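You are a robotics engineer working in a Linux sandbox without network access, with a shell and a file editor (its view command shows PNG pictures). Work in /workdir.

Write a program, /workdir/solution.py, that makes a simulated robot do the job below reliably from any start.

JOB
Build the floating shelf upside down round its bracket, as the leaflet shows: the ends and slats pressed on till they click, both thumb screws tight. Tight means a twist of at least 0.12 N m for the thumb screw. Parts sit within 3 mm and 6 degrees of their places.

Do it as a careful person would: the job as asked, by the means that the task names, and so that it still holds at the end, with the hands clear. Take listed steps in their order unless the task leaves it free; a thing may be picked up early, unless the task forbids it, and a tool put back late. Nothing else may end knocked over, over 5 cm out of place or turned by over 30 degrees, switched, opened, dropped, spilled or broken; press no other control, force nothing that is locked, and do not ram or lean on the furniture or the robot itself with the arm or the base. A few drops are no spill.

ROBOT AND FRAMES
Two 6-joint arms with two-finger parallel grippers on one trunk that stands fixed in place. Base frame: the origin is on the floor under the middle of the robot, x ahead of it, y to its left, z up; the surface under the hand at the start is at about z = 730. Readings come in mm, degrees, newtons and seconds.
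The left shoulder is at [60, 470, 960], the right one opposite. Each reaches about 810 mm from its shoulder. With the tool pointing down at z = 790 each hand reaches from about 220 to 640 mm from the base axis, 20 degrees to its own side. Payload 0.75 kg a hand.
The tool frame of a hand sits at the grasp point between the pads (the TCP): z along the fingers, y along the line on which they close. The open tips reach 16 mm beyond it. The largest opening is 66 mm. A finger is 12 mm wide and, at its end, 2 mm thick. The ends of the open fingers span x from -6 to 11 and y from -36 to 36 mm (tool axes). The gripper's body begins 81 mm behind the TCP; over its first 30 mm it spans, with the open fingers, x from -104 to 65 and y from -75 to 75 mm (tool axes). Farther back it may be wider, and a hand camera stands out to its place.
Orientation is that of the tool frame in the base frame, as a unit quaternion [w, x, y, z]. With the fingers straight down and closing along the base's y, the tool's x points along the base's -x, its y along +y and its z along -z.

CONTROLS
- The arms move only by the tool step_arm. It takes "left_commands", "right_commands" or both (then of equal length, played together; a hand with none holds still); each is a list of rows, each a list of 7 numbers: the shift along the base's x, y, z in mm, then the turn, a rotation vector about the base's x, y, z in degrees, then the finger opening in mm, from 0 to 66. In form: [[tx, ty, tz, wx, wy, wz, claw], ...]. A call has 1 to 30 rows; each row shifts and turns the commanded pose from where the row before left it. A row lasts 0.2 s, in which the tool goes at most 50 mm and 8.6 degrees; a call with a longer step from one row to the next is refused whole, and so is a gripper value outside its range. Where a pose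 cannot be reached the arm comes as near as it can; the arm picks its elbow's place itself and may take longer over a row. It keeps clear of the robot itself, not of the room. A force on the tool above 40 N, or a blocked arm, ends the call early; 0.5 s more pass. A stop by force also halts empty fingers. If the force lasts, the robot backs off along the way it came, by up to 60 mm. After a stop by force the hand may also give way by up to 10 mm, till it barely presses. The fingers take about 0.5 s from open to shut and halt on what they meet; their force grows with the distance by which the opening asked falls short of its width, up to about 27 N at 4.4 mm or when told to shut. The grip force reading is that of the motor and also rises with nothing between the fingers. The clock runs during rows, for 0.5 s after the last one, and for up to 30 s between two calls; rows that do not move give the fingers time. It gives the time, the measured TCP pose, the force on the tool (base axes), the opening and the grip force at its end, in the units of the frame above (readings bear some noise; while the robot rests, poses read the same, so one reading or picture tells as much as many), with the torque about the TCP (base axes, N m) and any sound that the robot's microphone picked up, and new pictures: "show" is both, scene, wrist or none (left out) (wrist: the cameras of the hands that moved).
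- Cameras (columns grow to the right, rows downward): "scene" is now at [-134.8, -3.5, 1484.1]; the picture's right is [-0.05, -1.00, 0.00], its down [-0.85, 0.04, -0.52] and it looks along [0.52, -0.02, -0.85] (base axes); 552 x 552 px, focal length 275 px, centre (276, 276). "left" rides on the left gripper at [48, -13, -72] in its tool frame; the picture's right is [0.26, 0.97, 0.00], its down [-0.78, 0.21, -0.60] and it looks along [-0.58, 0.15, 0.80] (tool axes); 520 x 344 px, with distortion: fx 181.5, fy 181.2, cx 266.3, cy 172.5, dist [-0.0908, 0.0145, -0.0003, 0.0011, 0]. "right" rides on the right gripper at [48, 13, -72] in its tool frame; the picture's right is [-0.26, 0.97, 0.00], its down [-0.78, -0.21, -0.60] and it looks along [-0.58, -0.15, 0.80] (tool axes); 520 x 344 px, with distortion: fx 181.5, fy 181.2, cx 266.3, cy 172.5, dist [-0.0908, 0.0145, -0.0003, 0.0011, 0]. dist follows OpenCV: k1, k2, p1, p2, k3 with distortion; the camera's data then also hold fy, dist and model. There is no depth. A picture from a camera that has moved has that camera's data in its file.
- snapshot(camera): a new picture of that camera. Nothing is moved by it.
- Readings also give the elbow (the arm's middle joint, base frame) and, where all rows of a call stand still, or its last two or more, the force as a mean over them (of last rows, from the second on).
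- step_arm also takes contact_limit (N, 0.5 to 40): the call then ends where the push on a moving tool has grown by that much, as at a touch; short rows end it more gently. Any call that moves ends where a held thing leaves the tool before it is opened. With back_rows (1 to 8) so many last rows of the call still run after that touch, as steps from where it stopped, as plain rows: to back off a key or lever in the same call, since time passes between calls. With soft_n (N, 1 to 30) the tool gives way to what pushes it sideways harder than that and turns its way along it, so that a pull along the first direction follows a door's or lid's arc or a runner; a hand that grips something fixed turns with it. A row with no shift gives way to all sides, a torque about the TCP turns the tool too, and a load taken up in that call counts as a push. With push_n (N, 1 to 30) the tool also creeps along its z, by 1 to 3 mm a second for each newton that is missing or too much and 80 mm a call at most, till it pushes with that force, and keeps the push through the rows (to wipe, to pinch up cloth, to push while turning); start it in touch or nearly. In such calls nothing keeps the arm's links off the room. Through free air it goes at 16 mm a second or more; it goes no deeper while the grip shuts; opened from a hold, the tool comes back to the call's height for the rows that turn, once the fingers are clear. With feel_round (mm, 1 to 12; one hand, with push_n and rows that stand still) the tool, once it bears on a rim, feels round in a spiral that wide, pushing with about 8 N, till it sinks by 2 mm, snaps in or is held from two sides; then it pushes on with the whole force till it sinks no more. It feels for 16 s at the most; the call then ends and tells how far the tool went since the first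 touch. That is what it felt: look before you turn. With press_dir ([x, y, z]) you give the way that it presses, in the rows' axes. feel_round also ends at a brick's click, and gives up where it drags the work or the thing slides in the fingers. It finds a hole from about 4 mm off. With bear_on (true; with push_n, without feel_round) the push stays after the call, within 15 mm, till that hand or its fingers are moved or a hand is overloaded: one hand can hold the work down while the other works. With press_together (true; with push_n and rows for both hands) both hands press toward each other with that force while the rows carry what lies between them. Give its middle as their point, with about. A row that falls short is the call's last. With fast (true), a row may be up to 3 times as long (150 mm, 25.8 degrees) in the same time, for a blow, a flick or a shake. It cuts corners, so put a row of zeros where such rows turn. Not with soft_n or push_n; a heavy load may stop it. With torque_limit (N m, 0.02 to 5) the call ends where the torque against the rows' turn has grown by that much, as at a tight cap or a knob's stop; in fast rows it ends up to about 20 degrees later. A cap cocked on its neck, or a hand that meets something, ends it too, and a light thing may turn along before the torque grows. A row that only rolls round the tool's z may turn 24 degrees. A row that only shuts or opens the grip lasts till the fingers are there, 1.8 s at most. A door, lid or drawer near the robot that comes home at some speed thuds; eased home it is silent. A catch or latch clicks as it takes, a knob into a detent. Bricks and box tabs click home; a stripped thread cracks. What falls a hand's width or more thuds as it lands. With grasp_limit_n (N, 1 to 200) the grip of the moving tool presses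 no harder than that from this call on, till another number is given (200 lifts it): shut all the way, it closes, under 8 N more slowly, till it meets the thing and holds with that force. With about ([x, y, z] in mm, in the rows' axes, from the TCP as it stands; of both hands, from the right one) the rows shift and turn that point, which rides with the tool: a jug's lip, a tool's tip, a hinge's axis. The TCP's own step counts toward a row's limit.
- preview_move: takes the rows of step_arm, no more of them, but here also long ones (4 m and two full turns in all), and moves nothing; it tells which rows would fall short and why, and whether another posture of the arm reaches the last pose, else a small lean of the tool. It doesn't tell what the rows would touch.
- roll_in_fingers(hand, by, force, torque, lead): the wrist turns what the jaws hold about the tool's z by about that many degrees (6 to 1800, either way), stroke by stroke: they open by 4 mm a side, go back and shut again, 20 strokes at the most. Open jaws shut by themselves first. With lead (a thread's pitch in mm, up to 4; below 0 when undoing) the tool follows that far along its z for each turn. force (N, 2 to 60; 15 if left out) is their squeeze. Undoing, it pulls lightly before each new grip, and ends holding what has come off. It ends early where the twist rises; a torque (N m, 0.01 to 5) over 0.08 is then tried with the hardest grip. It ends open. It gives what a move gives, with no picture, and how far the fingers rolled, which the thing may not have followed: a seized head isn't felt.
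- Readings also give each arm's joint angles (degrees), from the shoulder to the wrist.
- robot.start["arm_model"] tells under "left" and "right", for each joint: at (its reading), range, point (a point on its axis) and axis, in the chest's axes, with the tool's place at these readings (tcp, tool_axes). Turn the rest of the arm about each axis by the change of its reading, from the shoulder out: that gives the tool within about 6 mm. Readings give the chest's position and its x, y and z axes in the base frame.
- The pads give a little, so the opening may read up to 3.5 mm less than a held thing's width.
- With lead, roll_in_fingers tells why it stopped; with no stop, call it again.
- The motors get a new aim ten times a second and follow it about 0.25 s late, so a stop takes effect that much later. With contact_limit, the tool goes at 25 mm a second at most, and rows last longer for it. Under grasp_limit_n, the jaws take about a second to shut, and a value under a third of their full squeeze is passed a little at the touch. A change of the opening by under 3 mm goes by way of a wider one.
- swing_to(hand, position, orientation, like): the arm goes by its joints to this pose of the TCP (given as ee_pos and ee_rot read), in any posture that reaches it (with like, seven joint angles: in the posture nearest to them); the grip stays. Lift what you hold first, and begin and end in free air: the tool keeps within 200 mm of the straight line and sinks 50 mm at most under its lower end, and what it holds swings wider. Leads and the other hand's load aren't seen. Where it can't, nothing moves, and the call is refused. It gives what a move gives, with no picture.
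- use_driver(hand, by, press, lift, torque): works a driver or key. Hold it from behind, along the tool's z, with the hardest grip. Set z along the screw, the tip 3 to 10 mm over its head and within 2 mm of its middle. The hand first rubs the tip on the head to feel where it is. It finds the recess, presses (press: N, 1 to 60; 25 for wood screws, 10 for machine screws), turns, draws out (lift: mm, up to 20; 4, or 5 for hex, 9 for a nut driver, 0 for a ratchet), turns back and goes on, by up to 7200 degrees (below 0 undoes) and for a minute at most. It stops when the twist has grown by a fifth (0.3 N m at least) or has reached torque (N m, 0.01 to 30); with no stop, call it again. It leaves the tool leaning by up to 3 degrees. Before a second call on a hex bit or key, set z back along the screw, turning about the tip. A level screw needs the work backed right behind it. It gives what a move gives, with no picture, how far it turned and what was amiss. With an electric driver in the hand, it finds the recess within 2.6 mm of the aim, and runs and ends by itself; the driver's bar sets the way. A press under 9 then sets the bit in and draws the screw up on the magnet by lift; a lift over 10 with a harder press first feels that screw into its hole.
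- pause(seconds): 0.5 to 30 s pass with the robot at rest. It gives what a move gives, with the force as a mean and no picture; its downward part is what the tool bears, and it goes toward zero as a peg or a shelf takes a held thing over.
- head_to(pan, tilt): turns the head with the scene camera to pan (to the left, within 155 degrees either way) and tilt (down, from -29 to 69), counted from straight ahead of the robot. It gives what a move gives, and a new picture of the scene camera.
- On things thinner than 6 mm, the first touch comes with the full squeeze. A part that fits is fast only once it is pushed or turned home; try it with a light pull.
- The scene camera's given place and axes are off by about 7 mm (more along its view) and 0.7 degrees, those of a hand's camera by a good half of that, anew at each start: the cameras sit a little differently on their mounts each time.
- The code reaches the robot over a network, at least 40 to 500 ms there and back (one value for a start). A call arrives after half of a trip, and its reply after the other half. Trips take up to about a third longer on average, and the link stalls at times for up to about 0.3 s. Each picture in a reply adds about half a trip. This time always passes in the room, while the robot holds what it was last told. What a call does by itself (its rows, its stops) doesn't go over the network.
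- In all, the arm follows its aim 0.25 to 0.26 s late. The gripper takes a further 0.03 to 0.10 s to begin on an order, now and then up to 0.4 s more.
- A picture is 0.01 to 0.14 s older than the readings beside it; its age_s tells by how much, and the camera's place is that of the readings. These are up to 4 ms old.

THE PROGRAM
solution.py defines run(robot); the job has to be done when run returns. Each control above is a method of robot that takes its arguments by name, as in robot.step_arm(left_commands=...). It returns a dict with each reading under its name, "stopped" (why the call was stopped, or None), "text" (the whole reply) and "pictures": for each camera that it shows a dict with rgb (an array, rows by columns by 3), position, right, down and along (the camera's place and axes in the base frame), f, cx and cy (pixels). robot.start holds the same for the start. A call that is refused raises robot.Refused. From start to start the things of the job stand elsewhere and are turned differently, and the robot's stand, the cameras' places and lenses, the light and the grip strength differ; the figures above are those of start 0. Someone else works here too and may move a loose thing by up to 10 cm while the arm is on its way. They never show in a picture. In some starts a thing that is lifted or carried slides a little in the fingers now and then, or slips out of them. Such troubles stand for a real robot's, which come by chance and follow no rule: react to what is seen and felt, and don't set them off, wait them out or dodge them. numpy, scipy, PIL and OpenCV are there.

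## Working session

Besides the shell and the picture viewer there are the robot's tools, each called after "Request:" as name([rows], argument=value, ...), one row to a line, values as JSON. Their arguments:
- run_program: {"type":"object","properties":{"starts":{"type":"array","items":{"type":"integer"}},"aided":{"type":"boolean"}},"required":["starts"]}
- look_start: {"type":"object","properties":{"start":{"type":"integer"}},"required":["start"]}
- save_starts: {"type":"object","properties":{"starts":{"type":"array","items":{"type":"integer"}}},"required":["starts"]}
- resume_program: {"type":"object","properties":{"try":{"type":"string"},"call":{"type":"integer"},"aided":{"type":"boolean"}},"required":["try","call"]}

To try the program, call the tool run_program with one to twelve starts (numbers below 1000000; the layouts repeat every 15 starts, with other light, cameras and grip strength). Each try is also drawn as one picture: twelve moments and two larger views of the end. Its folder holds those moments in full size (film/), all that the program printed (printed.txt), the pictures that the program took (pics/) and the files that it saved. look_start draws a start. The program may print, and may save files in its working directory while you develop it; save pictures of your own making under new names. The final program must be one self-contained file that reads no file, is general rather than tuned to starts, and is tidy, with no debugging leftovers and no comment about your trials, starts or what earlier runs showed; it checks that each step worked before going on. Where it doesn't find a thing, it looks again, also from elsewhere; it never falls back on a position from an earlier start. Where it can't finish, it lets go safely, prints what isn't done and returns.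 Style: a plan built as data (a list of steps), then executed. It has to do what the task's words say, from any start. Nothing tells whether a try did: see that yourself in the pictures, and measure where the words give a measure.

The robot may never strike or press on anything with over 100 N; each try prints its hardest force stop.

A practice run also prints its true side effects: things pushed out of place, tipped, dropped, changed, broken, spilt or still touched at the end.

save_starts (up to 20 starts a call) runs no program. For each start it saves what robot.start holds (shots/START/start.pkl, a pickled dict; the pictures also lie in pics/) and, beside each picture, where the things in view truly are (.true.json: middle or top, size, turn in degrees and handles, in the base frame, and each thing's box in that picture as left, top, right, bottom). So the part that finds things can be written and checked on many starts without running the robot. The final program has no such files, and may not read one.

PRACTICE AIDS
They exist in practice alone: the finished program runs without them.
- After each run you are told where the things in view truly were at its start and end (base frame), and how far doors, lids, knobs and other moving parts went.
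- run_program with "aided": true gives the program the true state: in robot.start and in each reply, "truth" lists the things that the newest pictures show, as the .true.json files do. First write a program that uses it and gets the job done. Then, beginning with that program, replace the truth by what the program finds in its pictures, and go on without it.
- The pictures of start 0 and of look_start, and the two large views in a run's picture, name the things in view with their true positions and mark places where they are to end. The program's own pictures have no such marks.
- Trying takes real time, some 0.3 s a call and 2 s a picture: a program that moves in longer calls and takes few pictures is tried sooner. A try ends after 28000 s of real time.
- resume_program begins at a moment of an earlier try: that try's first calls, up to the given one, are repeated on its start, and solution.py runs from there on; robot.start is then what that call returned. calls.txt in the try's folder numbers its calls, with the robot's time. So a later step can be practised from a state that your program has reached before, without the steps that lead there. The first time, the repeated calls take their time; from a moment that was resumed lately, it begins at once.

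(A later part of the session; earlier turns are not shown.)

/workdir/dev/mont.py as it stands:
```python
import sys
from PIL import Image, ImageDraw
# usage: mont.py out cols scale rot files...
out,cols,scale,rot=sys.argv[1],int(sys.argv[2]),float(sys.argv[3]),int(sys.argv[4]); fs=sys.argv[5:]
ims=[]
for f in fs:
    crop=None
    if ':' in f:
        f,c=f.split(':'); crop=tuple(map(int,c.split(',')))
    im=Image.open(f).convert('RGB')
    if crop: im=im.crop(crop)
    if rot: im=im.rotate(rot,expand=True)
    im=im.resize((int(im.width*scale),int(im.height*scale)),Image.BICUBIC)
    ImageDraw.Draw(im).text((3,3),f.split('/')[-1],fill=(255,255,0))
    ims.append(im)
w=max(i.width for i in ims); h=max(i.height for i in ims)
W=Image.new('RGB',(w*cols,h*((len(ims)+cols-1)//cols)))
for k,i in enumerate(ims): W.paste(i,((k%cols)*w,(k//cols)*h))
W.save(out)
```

Request:
run_program(starts=[7014,7008,7005,7017,6011,6002,6519,6516], aided=true)

```text
start 7014: the program ran to its end; ended at 315 s after 229 calls; force stops 0; side effects: none; picture: runs/052_start7014/film.png
truly, at the start (base frame, mm): notched rib middle [311.0, 85.0, 757.0], turned 92.0 degrees; notched rib middle [324.0, 218.0, 757.0], turned -90.0 degrees; notched rib middle [555.0, 297.0, 757.0], turned 93.0 degrees; long spar middle [425.0, 115.0, 755.0], turned 0.0 degrees; wall bracket middle [323.0, -100.0, 754.0], turned -90.0 degrees; shelf end piece middle [415.0, -144.0, 758.0], turned -157.0 degrees; shelf end piece middle [474.0, 195.0, 758.0], turned -76.0 degrees; plain slat middle [425.0, -438.0, 754.0], turned 0.0 degrees; drilled slat middle [425.0, -348.0, 754.0], turned 0.0 degrees; thumb screw middle [609.0, 181.0, 745.0], turned 46.0 degrees; thumb screw middle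 [604.0, 126.0, 745.0], turned 119.0 degrees; floating shelf parts board middle [425.0, -100.0, 746.0], turned -90.0 degrees; shelf top panel middle [524.0, -100.0, 763.0], turned -90.0 degrees
truly, at the end (base frame, mm): notched rib middle [311.0, 85.0, 757.0], turned 92.0 degrees; notched rib middle [324.0, 218.0, 757.0], turned -90.0 degrees; notched rib middle [555.0, 297.0, 757.0], turned 93.0 degrees; long spar middle [425.0, 115.0, 755.0], turned 0.0 degrees; wall bracket middle [323.0, -100.0, 754.0], turned -90.0 degrees; shelf end piece middle [415.0, -144.0, 758.0], turned -157.0 degrees; shelf end piece middle [474.0, 195.0, 758.0], turned -76.0 degrees; plain slat middle [425.0, -438.0, 754.0], turned 0.0 degrees; drilled slat middle [425.0, -348.0, 754.0], turned 0.0 degrees; thumb screw middle [609.0, 181.0, 745.0], turned 46.0 degrees; thumb screw middle [604.0, 126.0, 745.0], turned 119.0 degrees; round foot middle [520.0, -595.0, 739.0], turned -90.0 degrees; finial collar middle [520.0, -675.0, 735.0], turned -90.0 degrees; tapered stem middle [610.0, -595.0, 741.0], turned -90.0 degrees; candle cup middle [610.0, -675.0, 747.0], turned -90.0 degrees
Could not slide the panel within reach of both hands: min() iterable argument is empty
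Could not slide the panel within reach of both hands: min() iterable argument is empty
Could not slide the panel within reach of both hands: min() iterable argument is empty
Could not slide the panel within reach of both hands: min() iterable argument is empty
Could not slide the panel within reach of both hands: min() iterable argument is empty
Could not find the parts: not found: rib
Could not slide the panel within reach of both hands: min() iterable argument is empty
Could not slide the panel within reach of both hands: min() iterable argument is empty
Could not slide the panel within reach of both hands: min() iterable argument is empty
Could not slide the panel within reach of both hands: min() iterable argument is empty
Could not slide the panel within reach of both hands: min() iterable argument is empty
Could not slide the panel within reach of both hands: min() iterable argument is empty
Could not slide the panel within reach of both hands: min() iterable argument is empty
Could not slide the panel within reach of both hands: min() iterable argument is empty
Not done: slide the panel within reach of both hands; set the right rib in its groove; set the middle rib in its groove; set the left rib in its groove; set the spar across the ribs; trial

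start 7008: the program ran to its end; ended at 335 s after 208 calls; force stops 0; side effects: none; picture: runs/052_start7008/film.png
truly, at the start (base frame, mm): notched rib middle [370.0, 270.0, 757.0], turned -87.0 degrees; notched rib middle [466.0, 103.0, 757.0], turned 16.0 degrees; notched rib middle [409.0, 355.0, 757.0], turned 148.0 degrees; long spar middle [451.0, 219.0, 755.0], turned 180.0 degrees; wall bracket middle [373.0, 0.0, 754.0], turned -90.0 degrees; shelf end piece middle [515.0, 285.0, 758.0], turned -92.0 degrees; shelf end piece middle [555.0, 369.0, 758.0], turned 36.0 degrees; plain slat middle [475.0, -338.0, 754.0], turned 0.0 degrees; drilled slat middle [475.0, -248.0, 754.0], turned 0.0 degrees; thumb screw middle [450.0, 179.0, 754.0], turned 173.0 degrees; thumb screw middle [659.0, 239.0, 743.0], turned 8.0 degrees; floating shelf parts board middle [475.0, 0.0, 746.0], turned -90.0 degrees; shelf top panel middle [574.0, 0.0, 763.0], turned -90.0 degrees
truly, at the end (base frame, mm): notched rib middle [370.0, 270.0, 757.0], turned -87.0 degrees; notched rib middle [466.0, 103.0, 757.0], turned 16.0 degrees; notched rib middle [409.0, 355.0, 757.0], turned 148.0 degrees; long spar middle [451.0, 219.0, 755.0], turned 180.0 degrees; wall bracket middle [373.0, 0.0, 754.0], turned -90.0 degrees; shelf end piece middle [515.0, 285.0, 758.0], turned -92.0 degrees; shelf end piece middle [555.0, 369.0, 758.0], turned 36.0 degrees; plain slat middle [475.0, -338.0, 754.0], turned 0.0 degrees; drilled slat middle [475.0, -248.0, 754.0], turned 0.0 degrees; thumb screw middle [450.0, 179.0, 754.0], turned 173.0 degrees; thumb screw middle [659.0, 239.0, 743.0], turned 8.0 degrees; round foot middle [570.0, -495.0, 739.0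], turned -90.0 degrees; finial collar middle [570.0, -575.0, 735.0], turned -90.0 degrees; ball bead middle [570.0, -665.0, 744.0], turned -90.0 degrees; tapered stem middle [660.0, -495.0, 741.0], turned -90.0 degrees; candle cup middle [660.0, -575.0, 747.0], turned -90.0 degrees
Could not slide the panel within reach of both hands: min() iterable argument is empty
Could not slide the panel within reach of both hands: min() iterable argument is empty
Could not slide the panel within reach of both hands: min() iterable argument is empty
Could not slide the panel within reach of both hands: min() iterable argument is empty
Could not slide the panel within reach of both hands: min() iterable argument is empty
Could not slide the panel within reach of both hands: min() iterable argument is empty
Could not slide the panel within reach of both hands: min() iterable argument is empty
Could not slide the panel within reach of both hands: min() iterable argument is empty
Could not slide the panel within reach of both hands: min() iterable argument is empty
Could not slide the panel within reach of both hands: min() iterable argument is empty
Could not slide the panel within reach of both hands: min() iterable argument is empty
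Could not slide the panel within reach of both hands: min() iterable argument is empty
Could not slide the panel within reach of both hands: min() iterable argument is empty
Not done: slide the panel within reach of both hands; set the right rib in its groove; set the middle rib in its groove; set the left rib in its groove; set the spar across the ribs; trial

start 7005: the program ran to its end; ended at 448 s after 266 calls; force stops 0; side effects: none; picture: runs/052_start7005/film.png
truly, at the start (base frame, mm): notched rib middle [412.0, 195.0, 757.0], turned -92.0 degrees; notched rib middle [304.0, 247.0, 757.0], turned -4.0 degrees; notched rib middle [352.0, 295.0, 757.0], turned -175.0 degrees; long spar middle [425.0, 165.0, 755.0], turned 0.0 degrees; wall bracket middle [323.0, -50.0, 754.0], turned -90.0 degrees; shelf end piece middle [459.0, 255.0, 758.0], turned 96.0 degrees; shelf end piece middle [465.0, 295.0, 758.0], turned -88.0 degrees; plain slat middle [425.0, -388.0, 754.0], turned 0.0 degrees; drilled slat middle [425.0, -298.0, 754.0], turned 0.0 degrees; thumb screw middle [436.0, 348.0, 754.0], turned -176.0 degrees; thumb screw middle [418.0, -34.0, 754.0], turned -84.0 degrees; floating shelf parts board middle [425.0, -50.0, 746.0], turned -90.0 degrees; shelf top panel middle [524.0, -50.0, 763.0], turned -90.0 degrees
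truly, at the end (base frame, mm): notched rib middle [412.0, 195.0, 757.0], turned -92.0 degrees; notched rib middle [304.0, 247.0, 757.0], turned -4.0 degrees; notched rib middle [352.0, 295.0, 757.0], turned -175.0 degrees; long spar middle [425.0, 165.0, 755.0], turned 0.0 degrees; wall bracket middle [323.0, -50.0, 754.0], turned -90.0 degrees; shelf end piece middle [459.0, 255.0, 758.0], turned 96.0 degrees; shelf end piece middle [465.0, 295.0, 758.0], turned -88.0 degrees; plain slat middle [425.0, -388.0, 754.0], turned 0.0 degrees; drilled slat middle [425.0, -298.0, 754.0], turned 0.0 degrees; thumb screw middle [436.0, 348.0, 754.0], turned -176.0 degrees; thumb screw middle [418.0, -34.0, 754.0], turned -84.0 degrees; round foot middle [520.0, -545.0, 739.0], turned -90.0 degrees; finial collar middle [520.0, -625.0, 735.0], turned -90.0 degrees; ball bead middle [520.0, -715.0, 744.0], turned -90.0 degrees; tapered stem middle [610.0, -545.0, 741.0], turned -90.0 degrees; candle cup middle [610.0, -625.0, 747.0], turned -90.0 degrees
Could not slide the panel within reach of both hands: min() iterable argument is empty
Could not slide the panel within reach of both hands: min() iterable argument is empty
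Could not slide the panel within reach of both hands: min() iterable argument is empty
Could not slide the panel within reach of both hands: min() iterable argument is empty
Could not slide the panel within reach of both hands: min() iterable argument is empty
Could not find the parts: not found: rib
Could not slide the panel within reach of both hands: min() iterable argument is empty
Could not slide the panel within reach of both hands: min() iterable argument is empty
Could not slide the panel within reach of both hands: min() iterable argument is empty
Could not slide the panel within reach of both hands: min() iterable argument is empty
Could not slide the panel within reach of both hands: min() iterable argument is empty
Could not slide the panel within reach of both hands: min() iterable argument is empty
Could not slide the panel within reach of both hands: min() iterable argument is empty
Could not slide the panel within reach of both hands: min() iterable argument is empty
Not done: slide the panel within reach of both hands; set the right rib in its groove; set the middle rib in its groove; set the left rib in its groove; set the spar across the ribs; trial

start 7017: the program ran to its end; ended at 331 s after 215 calls; force stops 0; side effects: none; picture: runs/052_start7017/film.png
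truly, at the start (base frame, mm): notched rib middle [370.0, 220.0, 757.0], turned -87.0 degrees; notched rib middle [374.0, 268.0, 757.0], turned -90.0 degrees; notched rib middle [378.0, 316.0, 757.0], turned -93.0 degrees; long spar middle [475.0, 165.0, 755.0], turned 0.0 degrees; wall bracket middle [373.0, -50.0, 754.0], turned -90.0 degrees; shelf end piece middle [515.0, 235.0, 758.0], turned -92.0 degrees; shelf end piece middle [515.0, 295.0, 758.0], turned -88.0 degrees; plain slat middle [475.0, -388.0, 754.0], turned 0.0 degrees; drilled slat middle [475.0, -298.0, 754.0], turned 0.0 degrees; thumb screw middle [500.0, 348.0, 754.0], turned 158.0 degrees; thumb screw middle [576.0, 342.0, 754.0], turned -126.0 degrees; floating shelf parts board middle [475.0, -50.0, 746.0], turned -90.0 degrees; shelf top panel middle [574.0, -50.0, 763.0], turned -90.0 degrees
truly, at the end (base frame, mm): notched rib middle [370.0, 220.0, 757.0], turned -87.0 degrees; notched rib middle [374.0, 268.0, 757.0], turned -90.0 degrees; notched rib middle [378.0, 316.0, 757.0], turned -93.0 degrees; long spar middle [475.0, 165.0, 755.0], turned 0.0 degrees; wall bracket middle [373.0, -50.0, 754.0], turned -90.0 degrees; shelf end piece middle [515.0, 235.0, 758.0], turned -92.0 degrees; shelf end piece middle [515.0, 295.0, 758.0], turned -88.0 degrees; plain slat middle [475.0, -388.0, 754.0], turned 0.0 degrees; drilled slat middle [475.0, -298.0, 754.0], turned 0.0 degrees; thumb screw middle [500.0, 348.0, 754.0], turned 158.0 degrees; thumb screw middle [576.0, 342.0, 754.0], turned -126.0 degrees; round foot middle [570.0, -545.0, 739.0], turned -90.0 degrees; finial collar middle [570.0, -625.0, 735.0], turned -90.0 degrees; ball bead middle [570.0, -715.0, 744.0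], turned -90.0 degrees
Could not slide the panel within reach of both hands: min() iterable argument is empty
Could not slide the panel within reach of both hands: min() iterable argument is empty
Could not slide the panel within reach of both hands: min() iterable argument is empty
Could not slide the panel within reach of both hands: min() iterable argument is empty
Could not slide the panel within reach of both hands: min() iterable argument is empty
Could not find the parts: not found: rib, rib
Could not slide the panel within reach of both hands: min() iterable argument is empty
Could not slide the panel within reach of both hands: min() iterable argument is empty
Could not slide the panel within reach of both hands: min() iterable argument is empty
Could not slide the panel within reach of both hands: min() iterable argument is empty
Could not slide the panel within reach of both hands: min() iterable argument is empty
Could not slide the panel within reach of both hands: min() iterable argument is empty
Could not slide the panel within reach of both hands: min() iterable argument is empty
Could not slide the panel within reach of both hands: min() iterable argument is empty
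Not done: slide the panel within reach of both hands; set the right rib in its groove; set the middle rib in its groove; set the left rib in its groove; set the spar across the ribs; trial

start 6011: the program ran to its end; ended at 1246 s after 814 calls; force stops 0; side effects: none; picture: runs/052_start6011/film.png
truly, at the start (base frame, mm): notched rib middle [320.0, 170.0, 757.0], turned -87.0 degrees; notched rib middle [324.0, 218.0, 757.0], turned -90.0 degrees; notched rib middle [482.0, 293.0, 757.0], turned -77.0 degrees; long spar middle [425.0, 115.0, 755.0], turned 0.0 degrees; wall bracket middle [323.0, -100.0, 754.0], turned -90.0 degrees; shelf end piece middle [465.0, 185.0, 758.0], turned -92.0 degrees; shelf end piece middle [465.0, 245.0, 758.0], turned -88.0 degrees; plain slat middle [425.0, -438.0, 754.0], turned 0.0 degrees; drilled slat middle [425.0, -348.0, 754.0], turned 0.0 degrees; thumb screw middle [649.0, 252.0, 745.0], turned -99.0 degrees; thumb screw middle [569.0, 195.0, 758.0], turned -90.0 degrees; floating shelf parts board middle [425.0, -100.0, 746.0], turned -90.0 degrees; shelf top panel middle [524.0, -100.0, 763.0], turned -90.0 degrees
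truly, at the end (base frame, mm): long spar middle [439.0, -74.0, 765.0], turned -90.0 degrees; wall bracket middle [434.0, -74.0, 764.0], turned -91.0 degrees; shelf end piece middle [437.0, -237.0, 768.0], turned -90.0 degrees; shelf end piece middle [440.0, 89.0, 768.0], turned -90.0 degrees; plain slat middle [466.0, -74.0, 784.0], turned -90.0 degrees; drilled slat middle [410.0, -73.0, 784.0], turned 90.0 degrees; thumb screw middle [410.0, -183.0, 783.0], turned -174.0 degrees; thumb screw middle [411.0, 37.0, 783.0], turned 18.0 degrees; round foot middle [520.0, -595.0, 739.0], turned -90.0 degrees; finial collar middle [520.0, -675.0, 735.0], turned -90.0 degrees; tapered stem middle [610.0, -595.0, 741.0], turned -90.0 degrees; ball bead middle [520.0, -765.0, 744.0], turned -90.0 degrees; candle cup middle [610.0, -675.0, 747.0], turned -90.0 degrees
The shelf is built, and both thumb screws are tight.

start 6002: the program ran to its end; ended at 1531 s after 936 calls; force stops 0; side effects: none; picture: runs/052_start6002/film.png
truly, at the start (base frame, mm): notched rib middle [370.0, 270.0, 757.0], turned -87.0 degrees; notched rib middle [374.0, 318.0, 757.0], turned -90.0 degrees; notched rib middle [378.0, 366.0, 757.0], turned -93.0 degrees; long spar middle [443.0, 221.0, 755.0], turned -178.0 degrees; wall bracket middle [373.0, 0.0, 754.0], turned -90.0 degrees; shelf end piece middle [515.0, 285.0, 758.0], turned -92.0 degrees; shelf end piece middle [555.0, 358.0, 758.0], turned 32.0 degrees; plain slat middle [475.0, -338.0, 754.0], turned 0.0 degrees; drilled slat middle [475.0, -248.0, 754.0], turned 0.0 degrees; thumb screw middle [484.0, 104.0, 754.0], turned -85.0 degrees; thumb screw middle [619.0, 295.0, 758.0], turned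 -90.0 degrees; floating shelf parts board middle [475.0, 0.0, 746.0], turned -90.0 degrees; shelf top panel middle [574.0, 0.0, 763.0], turned -90.0 degrees
truly, at the end (base frame, mm): long spar middle [487.0, -29.0, 765.0], turned -87.0 degrees; wall bracket middle [482.0, -30.0, 764.0], turned -87.0 degrees; plain slat middle [515.0, -27.0, 784.0], turned -87.0 degrees; drilled slat middle [459.0, -30.0, 784.0], turned -87.0 degrees; thumb screw middle [453.0, 79.0, 783.0], turned -28.0 degrees; round foot middle [570.0, -495.0, 739.0], turned -90.0 degrees; finial collar middle [570.0, -575.0, 735.0], turned -90.0 degrees; ball bead middle [570.0, -665.0, 744.0], turned -90.0 degrees; spacer ring middle [570.0, -745.0, 734.0], turned -90.0 degrees
Could not set the drilled slat on its dowels: the right arm was stopped: stopped in row 8 (right hand): the held thing left the tool; the commanded pose is now the measured one
Could not put the right thumb screw in: the left arm was stopped: stopped in row 9 (left hand): the held thing left the tool; the commanded pose is now the measured one
The shelf is built, and both thumb screws are tight.

start 6519: the program ran to its end; ended at 1837 s after 1235 calls; force stops 0; side effects: none; picture: runs/052_start6519/film.png
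truly, at the start (base frame, mm): notched rib middle [311.0, 85.0, 757.0], turned 92.0 degrees; notched rib middle [324.0, 218.0, 757.0], turned -90.0 degrees; notched rib middle [555.0, 297.0, 757.0], turned 93.0 degrees; long spar middle [425.0, 115.0, 755.0], turned 0.0 degrees; wall bracket middle [323.0, -100.0, 754.0], turned -90.0 degrees; shelf end piece middle [415.0, -144.0, 758.0], turned -157.0 degrees; shelf end piece middle [474.0, 195.0, 758.0], turned -76.0 degrees; plain slat middle [425.0, -438.0, 754.0], turned 0.0 degrees; drilled slat middle [425.0, -348.0, 754.0], turned 0.0 degrees; thumb screw middle [609.0, 181.0, 745.0], turned 46.0 degrees; thumb screw middle [604.0, 126.0, 745.0], turned 119.0 degrees; floating shelf parts board middle [425.0, -100.0, 746.0], turned -90.0 degrees; shelf top panel middle [524.0, -100.0, 763.0], turned -90.0 degrees
truly, at the end (base frame, mm): long spar middle [428.0, -76.0, 765.0], turned -87.0 degrees; wall bracket middle [423.0, -77.0, 764.0], turned -87.0 degrees; shelf end piece middle [437.0, -240.0, 768.0], turned 94.0 degrees; shelf end piece middle [418.0, 86.0, 768.0], turned -87.0 degrees; plain slat middle [456.0, -75.0, 784.0], turned -87.0 degrees; drilled slat middle [400.0, -78.0, 784.0], turned 93.0 degrees; thumb screw middle [393.0, 31.0, 783.0], turned 160.0 degrees; thumb screw middle [407.0, -188.0, 783.0], turned -106.0 degrees; round foot middle [520.0, -595.0, 739.0], turned -90.0 degrees; finial collar middle [520.0, -675.0, 735.0], turned -90.0 degrees; tapered stem middle [610.0, -595.0, 741.0], turned -90.0 degrees; candle cup middle [610.0, -675.0, 747.0], turned -90.0 degrees
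Could not set the spar across the ribs: the spar is not where it was
Could not slide the bracket through the spar: propped on purpose
Could not slide the bracket through the spar: the bracket's arms did not go through the windows
Could not slide the panel within reach of both hands: the bracket is not where it was
The shelf is built, and both thumb screws are tight.

start 6516: the program ran to its end; ended at 2324 s after 1268 calls; force stops 0; side effects: none; picture: runs/052_start6516/film.png
truly, at the start (base frame, mm): notched rib middle [370.0, 170.0, 757.0], turned -87.0 degrees; notched rib middle [305.0, 268.0, 757.0], turned -7.0 degrees; notched rib middle [378.0, 266.0, 757.0], turned -93.0 degrees; long spar middle [475.0, 115.0, 755.0], turned 0.0 degrees; wall bracket middle [373.0, -100.0, 754.0], turned -90.0 degrees; shelf end piece middle [567.0, 298.0, 758.0], turned -89.0 degrees; shelf end piece middle [494.0, 187.0, 758.0], turned 80.0 degrees; plain slat middle [475.0, -438.0, 754.0], turned 0.0 degrees; drilled slat middle [475.0, -348.0, 754.0], turned 0.0 degrees; thumb screw middle [479.0, 294.0, 754.0], turned -11.0 degrees; thumb screw middle [545.0, 241.0, 754.0], turned 87.0 degrees; floating shelf parts board middle [475.0, -100.0, 746.0], turned -90.0 degrees; shelf top panel middle [574.0, -100.0, 763.0], turned -90.0 degrees
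truly, at the end (base frame, mm): long spar middle [513.0, -43.0, 765.0], turned -93.0 degrees; wall bracket middle [509.0, -42.0, 764.0], turned -94.0 degrees; shelf end piece middle [522.0, 120.0, 768.0], turned -93.0 degrees; shelf end piece middle [503.0, -206.0, 768.0], turned -93.0 degrees; plain slat middle [541.0, -45.0, 784.0], turned -93.0 degrees; drilled slat middle [482.0, -45.0, 790.0], turned 89.0 degrees; thumb screw middle [480.0, 294.0, 754.0], turned -11.0 degrees; thumb screw middle [546.0, 241.0, 754.0], turned 87.0 degrees; round foot middle [570.0, -595.0, 739.0], turned -90.0 degrees; finial collar middle [570.0, -675.0, 735.0], turned -90.0 degrees
Could not set the spar across the ribs: the spar is not where it was
Could not set the spar across the ribs: the left arm was stopped: stopped in row 10 (left hand): the held thing left the tool; the commanded pose is now the measured one
Could not slide the bracket through the spar: propped on purpose
Could not slide the bracket through the spar: the bracket's arms did not go through the windows
While freeing a hand: the bracket is not where it was
Could not set the plain slat on its dowels: the right arm was stopped: stopped in row 2 (right hand): the held thing left the tool; the commanded pose is now the measured one
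Could not set the drilled slat on its dowels: the drilled slat is not where it was
Could not set the drilled slat on its dowels: the right arm was stopped: stopped in row 8 (right hand): the held thing left the tool; the commanded pose is now the measured one
Could not set the drilled slat on its dowels: the right arm was stopped: stopped in row 9 (right hand): the held thing left the tool; the commanded pose is now the measured one
Could not set the drilled slat on its dowels: the right arm was stopped: stopped in row 3 (right hand): the held thing left the tool; the commanded pose is now the measured one
Could not make sure of the panel's place: the panel is not where it was
Could not line the bracket up: there is no room for the fingers round the bracket
Could not line the bracket up: no hand reaches the bracket
Could not line the bracket up: no hand reaches the bracket
Could not line the bracket up: no hand reaches the bracket
Could not set the drilled slat on its dowels: the right arm was stopped: stopped in row 4 (right hand): the held thing left the tool; the commanded pose is now the measured one
Could not set the drilled slat on its dowels: the right arm was stopped: stopped in row 8 (right hand): the held thing left the tool; the commanded pose is now the measured one
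Could not set the drilled slat on its dowels: the drilled slat has shifted in the fingers
Could not set the drilled slat on its dowels: the right arm was stopped: stopped in row 7 (right hand): the held thing left the tool; the commanded pose is now the measured one
Could not make sure of the panel's place: the panel is not where it was
Not done: set the drilled slat on its dowels; press the drilled slat till it clicks; push the bracket flush; put the right thumb screw in; tighten the right thumb screw; put the left thumb screw in; tighten the left thumb screw
```

```bash
cd /workdir; cp /tmp/sol051.py solution.py; for d in runs/052* runs/051_start60{0,5} runs/051_start611; do echo $d $(ls -l --time-style=+%H:%M $d/pics/*.png | awk '{print $6}' | sort | sed -n '1p;$p') $(grep -h "END cpu" $d/dev.txt 2>/dev/null); done; grep -h "SHIFTED\|along" runs/052_start6011/dev.txt | grep -v "\[-\?0\. -\?0\. -\?0\. -\?0\. -\?0\. -\?0\.\]" | sed 's/\[0\.[0-9][^]]*\] \[/[/' | cut -c1-100 | head -20; grep "STEP set the dr\|LEG drilled\|TROUBLE\|\] width\|at drilled\|SHIFTED dr" runs/052_start6516/dev.txt | awk '/STEP set the dr/{p=1} p' | cut -c1-150 | head -50
```

```text
runs/052_start6002 00:00 00:00 [1531 c935] END cpu 135.56
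runs/052_start6011 00:00 00:00 [1246 c813] END cpu 132.35
runs/052_start6516 00:00 00:00 [2323 c1267] END cpu 254.80
runs/052_start6519 00:00 00:00 [1837 c1234] END cpu 172.06
runs/052_start7005 00:00 00:00 [448 c264] END cpu 53.34
runs/052_start7008 00:00 00:00 [335 c206] END cpu 35.27
runs/052_start7014 00:00 00:00 [314 c227] END cpu 41.95
runs/052_start7017 00:00 00:00 [330 c213] END cpu 39.45
runs/051_start600 00:00 00:00
runs/051_start605 00:00 00:00
runs/051_start611 00:00 00:00
[124 c82] SHIFTED rib 42.13
[218 c143] along rib [-41.98 -0.08 0. 0. 0. 0.7]
[349 c233] SHIFTED spar 43.88
[353 c236] along spar [-59.97 0.05 0. 0. 0. -0.12]
[396 c270] SHIFTED end -26.25
[574 c376] SHIFTED bracket 55.91
[584 c379] along bracket [0.14 -56.41 0. 0. 0. 0.32]
[693 c472] SHIFTED plain slat 42.21
[701 c476] along plain slat [-40.42 -0.08 0. 0. 0. 0.02]
[768 c523] SHIFTED drilled slat 49.90
[772 c525] along drilled slat [-49.93 0.02 0. 0. 0. -0.2]
[1365 c798] STEP set the drilled slat on its dowels
[1365 c798] SHIFTED drilled slat 33.20
[1365 c798] LEG drilled slat 2.36 right Stop [6. 0. 17. -0. -162. -0.] [506.18 -47.22 781.] -93.40
[1374 c802] TROUBLE set the drilled slat on its dowels the drilled slat is not where it was 
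[1454 c837] width 3.80
[1473 c849] STEP set the drilled slat on its dowels
[1473 c849] LEG drilled slat 2.97 right Stop [-5. 0. 18. 179. 0. 16.] [506.09 -47.33 781.] 86.54
[1492 c860] at drilled slat [0.29 0.26 0.24 -0.15 -0.01 0.14]
[1493 c861] width 54.60
[1495 c862] TROUBLE set the drilled slat on its dowels the right arm was stopped: stopped in row 8 (right hand): the held thing left the tool; the com
[1564 c890] STEP set the drilled slat on its dowels
[1564 c890] LEG drilled slat 3.32 right Stop [6. 0. 17. -0. -162. -0.] [506.06 -47.24 781.] -93.44
[1582 c901] at drilled slat [-0.12 0.25 -0.27 -0.1 -0.15 -0.04]
[1583 c902] width 54.80
[1586 c903] TROUBLE set the drilled slat on its dowels the right arm was stopped: stopped in row 9 (right hand): the held thing left the tool; the com
[1648 c928] STEP set the drilled slat on its dowels
[1648 c928] LEG drilled slat 3.39 right Stop [0. 0. 19. 0. 162. 0.] [506.07 -47.34 781.] 86.64
[1664 c937] at drilled slat [-0.76 -0.38 0.41 0.07 0.29 0.24]
[1665 c938] width 54.70
[1681 c947] TROUBLE set the drilled slat on its dowels the right arm was stopped: stopped in row 3 (right hand): the held thing left the tool; the com
[1710 c962] TROUBLE make sure of the panel's place the panel is not where it was 
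[1827 c1022] TROUBLE line the bracket up there is no room for the fingers round the bracket 
[1868 c1040] TROUBLE line the bracket up no hand reaches the bracket 
[1910 c1058] TROUBLE line the bracket up no hand reaches the bracket 
[1953 c1076] TROUBLE line the bracket up no hand reaches the bracket 
[1977 c1088] STEP set the drilled slat on its dowels
[1977 c1088] LEG drilled slat 28.55 right Stop [28. 0. 19. 179. 0. -16.] [505.87 -46.89 781.] -93.56
[2009 c1103] at drilled slat [0.66 -0.09 0.44 0.04 0.09 0.09]
[2011 c1104] width 54.70
[2015 c1107] TROUBLE set the drilled slat on its dowels the right arm was stopped: stopped in row 4 (right hand): the held thing left the tool; the co
[2053 c1125] STEP set the drilled slat on its dowels
[2053 c1125] LEG drilled slat 3.26 right Stop [-6. 0. 17. 178. 0. 28.] [505.92 -47. 781.] 86.55
[2076 c1136] at drilled slat [-0.75 0.41 -0.18 0.03 -0.16 -0.06]
[2077 c1137] width 54.50
[2080 c1138] TROUBLE set the drilled slat on its dowels the right arm was stopped: stopped in row 8 (right hand): the held thing left the tool; the co
[2121 c1156] STEP set the drilled slat on its dowels
[2121 c1156] LEG drilled slat 3.95 right Stop [-0. 0. 19. 178. 0. -28.] [505.98 -47.07 781.] -93.54
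[2146 c1167] at drilled slat [0.09 -0.83 0.07 0.04 0.16 0.15]
[2147 c1168] width 54.60
[2150 c1170] TROUBLE set the drilled slat on its dowels the drilled slat has shifted in the fingers 
[2188 c1195] STEP set the drilled slat on its dowels
[2188 c1195] LEG drilled slat 4.78 right Stop [6. 0. 17. -0. -162. -0.] [506.02 -48.25 781.] -93.45
[2206 c1204] at drilled slat [-0.83 0.31 0.64 -0.09 0.05 0.08]
[2207 c1205] width 54.60
[2220 c1212] TROUBLE set the drilled slat on its dowels the right arm was stopped: stopped in row 7 (right hand): the held thing left the tool; the co
[2248 c1227] TROUBLE make sure of the panel's place the panel is not where it was 
```

```bash
cd /workdir; for n in 6011 6002 6519 6516; do echo == $n; grep "LEG bracket\|\] bracket [01]\|PROPPED\|TROUBLE slide\|at bracket" runs/052_start$n/dev.txt | cut -c1-128 | awk '/\] bracket/{k++; if(k>4)next} /LEG/{k=0} {print}'; done
```

```text
== 6011
[574 c376] LEG bracket 3.33 right Stop [-48. -18. 27. -122. 122. 11.] [414.59 -62.61 749.3] -1.11
[595 c387] at bracket [0.38 0.84 0.71 -0.38 0. -0.12]
[617 c407] bracket 0 [3.19 -1.1] [-50.32 2.82 6.61 -0.39 3.93 -1.13] b(386,-70,771)y-91t4 p(444,-73,763)y-91t0
[633 c422] bracket 0 [3.1 -0.96] [-50.34 2.27 4.56 -0.69 4.1 -1.08] b(387,-69,769)y-92t4 p(445,-72,763)y-91t0
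[649 c437] bracket 0 [5.68 -3.6] [-50.37 1.79 4.77 -0.44 4.26 -2.44] b(387,-70,769)y-93t4 p(445,-72,763)y-91t0
[665 c451] bracket 1 [13.24 6.43] [-41.41 2.26 3.09 -0.26 3.42 -1.78] b(396,-71,768)y-92t4 p(446,-73,763)y-90t0
== 6002
[613 c386] LEG bracket 3.41 right Stop [-48. -20. 28. -118. 118. 19.] [494.67 -29.99 749.3] -1.28
[635 c396] at bracket [-1.29 -1.16 0.45 0.34 -0.09 -0.06]
[659 c416] bracket 0 [7.12 -0.68] [-48.12 1.56 3.95 -0.57 3.87 -2.05] b(436,-28,768)y-91t4 p(492,-29,763)y-89t0
[675 c430] bracket 1 [14.72 6.93] [-40.42 1.91 4.52 0.09 3.49 -2.03] b(445,-29,769)y-90t4 p(494,-30,763)y-89t0
[972 c595] at bracket [-1.07 -0.78 0.8 0.21 -0.28 0.02]
== 6519
[489 c297] LEG bracket 5.58 right Stop [-48. -16. 27. 127. -127. 0.] [322.21 -44.65 739.] -1.03
[507 c307] at bracket [-0.25 -0.1 -1.19 0.18 0.03 0.44]
[646 c401] LEG bracket 3.14 right Stop [-48. -16. 27. 127. -127. 0.] [434.06 -62.12 749.3] -1.92
[663 c410] at bracket [-1.3 -0.83 -0.63 -0.21 -0.08 -0.1]
[679 c420] PROPPED b(363,-118,777)y-92t30 p(443,-69,763)y-91t0
[679 c420] TROUBLE slide the bracket through the spar propped on purpose 
[715 c438] LEG bracket 4.30 right Stop [-48. -24. 27. 127. 127. 0.] [433.43 -61.62 749.3] -1.93
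[732 c447] at bracket [0.13 -0.16 -0.43 -0.08 -0.1 0.02]
[765 c468] bracket 0 [6.13 -3.27] [-49.9 -1.54 4.93 0.6 3.91 2.47] b(385,-70,769)y-88t4 p(443,-69,763)y-91t0
[780 c482] bracket 1 [12.82 3.19] [-43.05 -2.13 3.55 0.1 2.72 2.51] b(393,-69,767)y-89t4 p(445,-68,763)y-92t0
[800 c500] bracket 1 [9.53 -1.65] [-47.35 -2.38 2.08 -0.01 3.83 2.92] b(394,-67,765)y-90t5 p(447,-67,763)y-93t0
[816 c515] bracket 0 [3.61 -3.11] [-51.21 -2.53 4.54 0.32 4.39 1.76] b(388,-69,768)y-90t5 p(447,-68,763)y-92t0
[1026 c704] TROUBLE slide the bracket through the spar the bracket's arms did not go through the windows 
[1077 c733] LEG bracket 5.72 right Stop [-48. -14. 25. 118. -118. 19.] [320.59 -134.64 739.] -1.03
[1085 c737] TROUBLE slide the panel within reach of both hands the bracket is not where it was 
[1125 c758] LEG bracket 5.49 right Stop [-48. -20. 28. 118. 118. -19.] [320.59 -134.64 739.] -1.03
[1146 c768] at bracket [0.27 0.27 0.13 -0.07 -0.01 -0.2]
[1190 c801] LEG bracket 4.27 right Stop [-48. -18. 27. -122. 122. 11.] [431.53 -62.7 749.3] -2.31
[1205 c811] at bracket [-0.66 -1.2 -0.13 0.25 -0.05 0.03]
[1227 c831] bracket 0 [6.09 -1.01] [-48.83 2.46 4.18 -0.65 4.01 -1.87] b(384,-67,769)y-93t4 p(442,-70,763)y-91t0
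[1243 c845] bracket 1 [12.37 7.35] [-41.4 2.23 2.98 -0.14 3.45 -1.31] b(392,-68,768)y-92t4 p(442,-70,763)y-91t0
== 6516
[575 c324] LEG bracket 4.70 right Stop [-48. -16. 27. 127. -127. 0.] [394.03 -129.8 739.] -0.31
[595 c334] at bracket [-0.53 -0.31 -1.06 -0.11 -0.2 0.02]
[783 c444] LEG bracket 3.03 right Stop [-48. -18. 27. -122. 122. 11.] [504. -48.49 749.3] -2.21
[805 c454] at bracket [-1.59 -0.85 -0.52 0.31 -0.61 -0.15]
[822 c464] PROPPED b(414,10,777)y-92t29 p(491,-37,763)y-93t0
[822 c464] TROUBLE slide the bracket through the spar propped on purpose 
[871 c484] LEG bracket 4.31 right Stop [-48. -18. 27. -122. 122. 11.] [504.55 -42.54 749.3] -3.48
[897 c495] at bracket [-0.64 -0.53 -0.69 0.01 -0.07 0.05]
[924 c515] bracket 0 [3.64 -1.62] [-50.34 1.19 3.51 -0.52 3.84 -1.39] b(434,-31,768)y-95t4 p(492,-37,763)y-93t0
[943 c530] bracket 0 [2.18 -2.51] [-51.51 1.71 4.74 -0.71 3.82 -1.24] b(435,-27,770)y-95t4 p(493,-35,763)y-94t0
[961 c545] bracket 0 [2.07 -1.83] [-51.23 1.92 5.5 -0.46 3.84 -1.03] b(437,-25,770)y-96t4 p(495,-34,763)y-95t0
[980 c560] bracket 0 [1.57 -2.12] [-51.71 1.99 5.46 -0.73 4.2 -0.99] b(438,-23,770)y-97t4 p(497,-33,763)y-96t0
[1020 c591] TROUBLE slide the bracket through the spar the bracket's arms did not go through the windows 
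[1088 c631] LEG bracket 3.49 right Stop [-48. -26. 25. -118. -118. -19.] [512.96 -34.88 749.3] -7.88
[1113 c641] at bracket [-0.41 -0.49 0.36 0.05 -0.12 0.17]
[1139 c661] bracket 0 [6.8 0.48] [-47.72 -1.17 4.49 0.7 3.91 1.67] b(444,-24,770)y-96t4 p(499,-30,763)y-97t0
[1157 c675] bracket 1 [14.09 10.2] [-39.12 -1.28 3.59 0.29 3.48 1.02] b(454,-24,768)y-97t3 p(500,-30,763)y-98t0
[1237 c727] at bracket [-0.69 0.33 -0.55 -0.06 0.12 0.24]
[1453 c836] at bracket [-0.54 0.82 -0.32 -0.1 -0.03 0.2]
```

```bash
cd /workdir; grep -c "slat on its dowels.*left the tool" runs/04[89]*/dev.txt runs/050*/dev.txt | grep -v ":0"; awk -F'[][ ]' '$2>=1473 && $2<=1700' runs/052_start6516/dev.txt | grep "drilled\|>>" | sed 's/ r [0-9.]*s \[[^]]*\]//' | cut -c1-170 | head -48; n=$(awk -F'[][ ]' '$2>=1473 && $2<=1700' runs/052_start6516/dev.txt | grep "look.*drilled" | awk '{print $4}' | tr '\n' ' '); echo $n; cat dev/v.sh; python - $n <<'E'
import sys,cv2,numpy as np
ims=[cv2.resize(cv2.imread('/workdir/runs/052_start6516/v%03d.jpg'%int(n)),None,fx=.6,fy=.6,interpolation=cv2.INTER_AREA) for n in sys.argv[1:]][:16]
ims+=[0*ims[0]]*(-len(ims)%4); cv2.imwrite('/workdir/pics/a.png',np.vstack([np.hstack(ims[k:k+4]) for k in range(0,len(ims),4)]))
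E
```

```text
runs/049_start303/dev.txt:1
runs/049_start307/dev.txt:1
runs/049_start314/dev.txt:1
runs/050_start413/dev.txt:1
runs/050_start415/dev.txt:1
[1473 c849] STEP set the drilled slat on its dowels
[1473 c849] LEG drilled slat 2.97 right Stop [-5. 0. 18. 179. 0. 16.] [506.09 -47.33 781.] 86.54
[1478 c851]  look 250 P0.68/77 B0.58/420 drilled slat:0.86/115[-0.8 1.7 0. 0. 0. 0.6] E[20.8 -4.6 0.] t0.0/0
[1478 c851] along drilled slat [0.92 0.53 0.79 0.45 0.82 0.44 0.78 0.39 0.48 0.34 0.47 0.33 0.46] [0. 0. 0. 0. 0. 0.]
[1483 c853]  look 251 P0.81/127 B0.66/168 drilled slat:0.94/155[0.1 -0.5 0. 0. 0. -0.1] E[21. -5. 0.] t0.0/0
[1483 c853] along drilled slat [0.95 0.5 0.56 0.36 0.52 0.37 0.51 0.36 0.41 0.29 0.39 0.27 0.38] [0. 0. 0. 0. 0. 0.]
[1483 c853] along drilled slat [1. 0.48 0.46 0.29 0.35 0.33 0.41 0.32 0.36 0.27 0.35 0.23 0.32] [0. 0. 0. 0. 0. 0.]
[1485 c855]  look 252 P0.80/106 B0.69/144 drilled slat:0.94/173[0.1 -0. 0. 0. 0. -0.1] E[21. -5. 0.] t0.0/0
[1492 c860] at drilled slat [0.29 0.26 0.24 -0.15 -0.01 0.14]
[1495 c862]  >> step_arm stopped in row 8 (right hand): the held thing left the tool; the commanded pose is now the measured one
[1495 c862] TROUBLE set the drilled slat on its dowels the right arm was stopped: stopped in row 8 (right hand): the held thing left the tool; the commanded pose is now t
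[1545 c884] found drilled slat 1.09 [490.88 -368.01 754.] 0.00
[1564 c890] STEP set the drilled slat on its dowels
[1564 c890] LEG drilled slat 3.32 right Stop [6. 0. 17. -0. -162. -0.] [506.06 -47.24 781.] -93.44
[1569 c892]  look 262 P0.68/74 B0.52/406 drilled slat:0.84/133[0.2 2.3 0. 0. 0. 0.1] E[20.8 -3.7 0.] t0.0/0
[1569 c892] along drilled slat [0.9 0.51 0.68 0.4 0.73 0.41 0.82 0.37 0.49 0.29 0.5 0.3 0.5] [0. 0. 0. 0. 0. 0.]
[1573 c894]  look 263 P0.71/59 B0.54/360 drilled slat:0.93/195[0.3 -1.5 0. 0. 0. -0.1] E[21.2 -5.3 0.] t0.0/0
[1573 c894] along drilled slat [0.87 0.4 0.37 0.32 0.35 0.37 0.41 0.32 0.29 0.27 0.27 0.27 0.27] [0. 0. 0. 0. 0. 0.]
[1573 c894] along drilled slat [0.99 0.31 0.32 0.3 0.24 0.43 0.36 0.35 0.22 0.29 0.19 0.28 0.19] [0. 0. 0. 0. 0. 0.]
[1576 c896]  look 264 P0.83/47 B0.50/286 drilled slat:0.91/190[0.4 0.1 0. 0. 0. -0.2] E[21.6 -5.1 0.] t0.0/0
[1582 c901] at drilled slat [-0.12 0.25 -0.27 -0.1 -0.15 -0.04]
[1586 c903]  >> step_arm stopped in row 9 (right hand): the held thing left the tool; the commanded pose is now the measured one
[1586 c903] TROUBLE set the drilled slat on its dowels the right arm was stopped: stopped in row 9 (right hand): the held thing left the tool; the commanded pose is now t
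[1629 c922] found drilled slat 1.02 [494.68 -367.6 754.] 0.00
[1648 c928] STEP set the drilled slat on its dowels
[1648 c928] LEG drilled slat 3.39 right Stop [0. 0. 19. 0. 162. 0.] [506.07 -47.34 781.] 86.64
[1653 c930]  look 274 P0.70/74 B0.55/407 drilled slat:0.84/132[-0.4 1. 0. 0. 0. 0.] E[20.2 -4.6 0.] t0.0/0
[1653 c930] along drilled slat [0.9 0.53 0.67 0.39 0.76 0.37 0.8 0.36 0.5 0.27 0.5 0.27 0.51] [0. 0. 0. 0. 0. 0.]
[1657 c932]  look 275 P0.77/113 B0.62/128 drilled slat:0.84/121[0.3 -0.5 0. 0. 0. -0.1] E[20.5 -5.1 0.] t0.0/0
[1657 c932] along drilled slat [0.88 0.46 0.82 0.34 0.5 0.39 0.39 0.33 0.33 0.26 0.32 0.26 0.29] [0. 0. 0. 0. 0. 0.]
[1657 c932] along drilled slat [0.9 0.43 0.84 0.33 0.37 0.41 0.28 0.36 0.24 0.28 0.2 0.25 0.15] [0. 0. 0. 0. 0. 0.]
[1660 c934]  look 276 P0.67/64 B0.60/122 drilled slat:0.83/129[-0. -0. 0. 0. 0. -0.1] E[20.5 -5.1 0.] t0.0/0
[1664 c937] at drilled slat [-0.76 -0.38 0.41 0.07 0.29 0.24]
[1668 c940]  look 277 P0.72/124 B0.37/69 drilled slat:0.82/121[-0. 0.1 0.4 -0.1 -0. 0.1] E[20.2 -4.9 0.1] t0.4/0
[1672 c942]  look 278 P0.73/98 B0.73/116 panel:0.73/98[0.2 -0. 0. 0. 0. 0.6] E[21.8 -6.4 0.] t0.0/0 drilled slat:0.82/119[-0. 0. 0.2 -0. 0.1 -0.] E[21. -5.2 1.1] t3.4/3
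[1675 c944]  look 279 P0.80/108 B0.63/194 panel:0.80/108[-0.3 0.1 0. 0. 0. 0.1] E[21.5 -6.3 0.] t0.0/0 drilled slat:0.72/121[-0. 0. 0.1 0. 0.1 0.] E[21.5 -5. 1.4] t3.3/3
[1679 c946]  look 280 P0.81/103 B0.72/193 panel:0.81/103[0.2 -0. 0. 0. 0. -0.1] E[21.8 -6.3 0.] t0.0/0 drilled slat:0.71/121[0. -0. 0.1 0.1 -0. 0.] E[20.8 -5.3 1.2] t3.7/
[1681 c947]  >> step_arm stopped in row 3 (right hand): the held thing left the tool; the commanded pose is now the measured one
[1681 c947] TROUBLE set the drilled slat on its dowels the right arm was stopped: stopped in row 3 (right hand): the held thing left the tool; the commanded pose is now t
250 251 252 262 263 264 274 275 276 277 278 279 280
#!/bin/bash
# v.sh RUN START cols scale n... : marked views -> pics/a.png
d=/workdir/runs/$(printf %03d $1)_start$2; c=$3; s=$4; shift 4
python /workdir/dev/mont.py /workdir/pics/a.png $c $s 0 $(for n in "$@"; do printf "$d/v%03d.jpg " $n; done)
```

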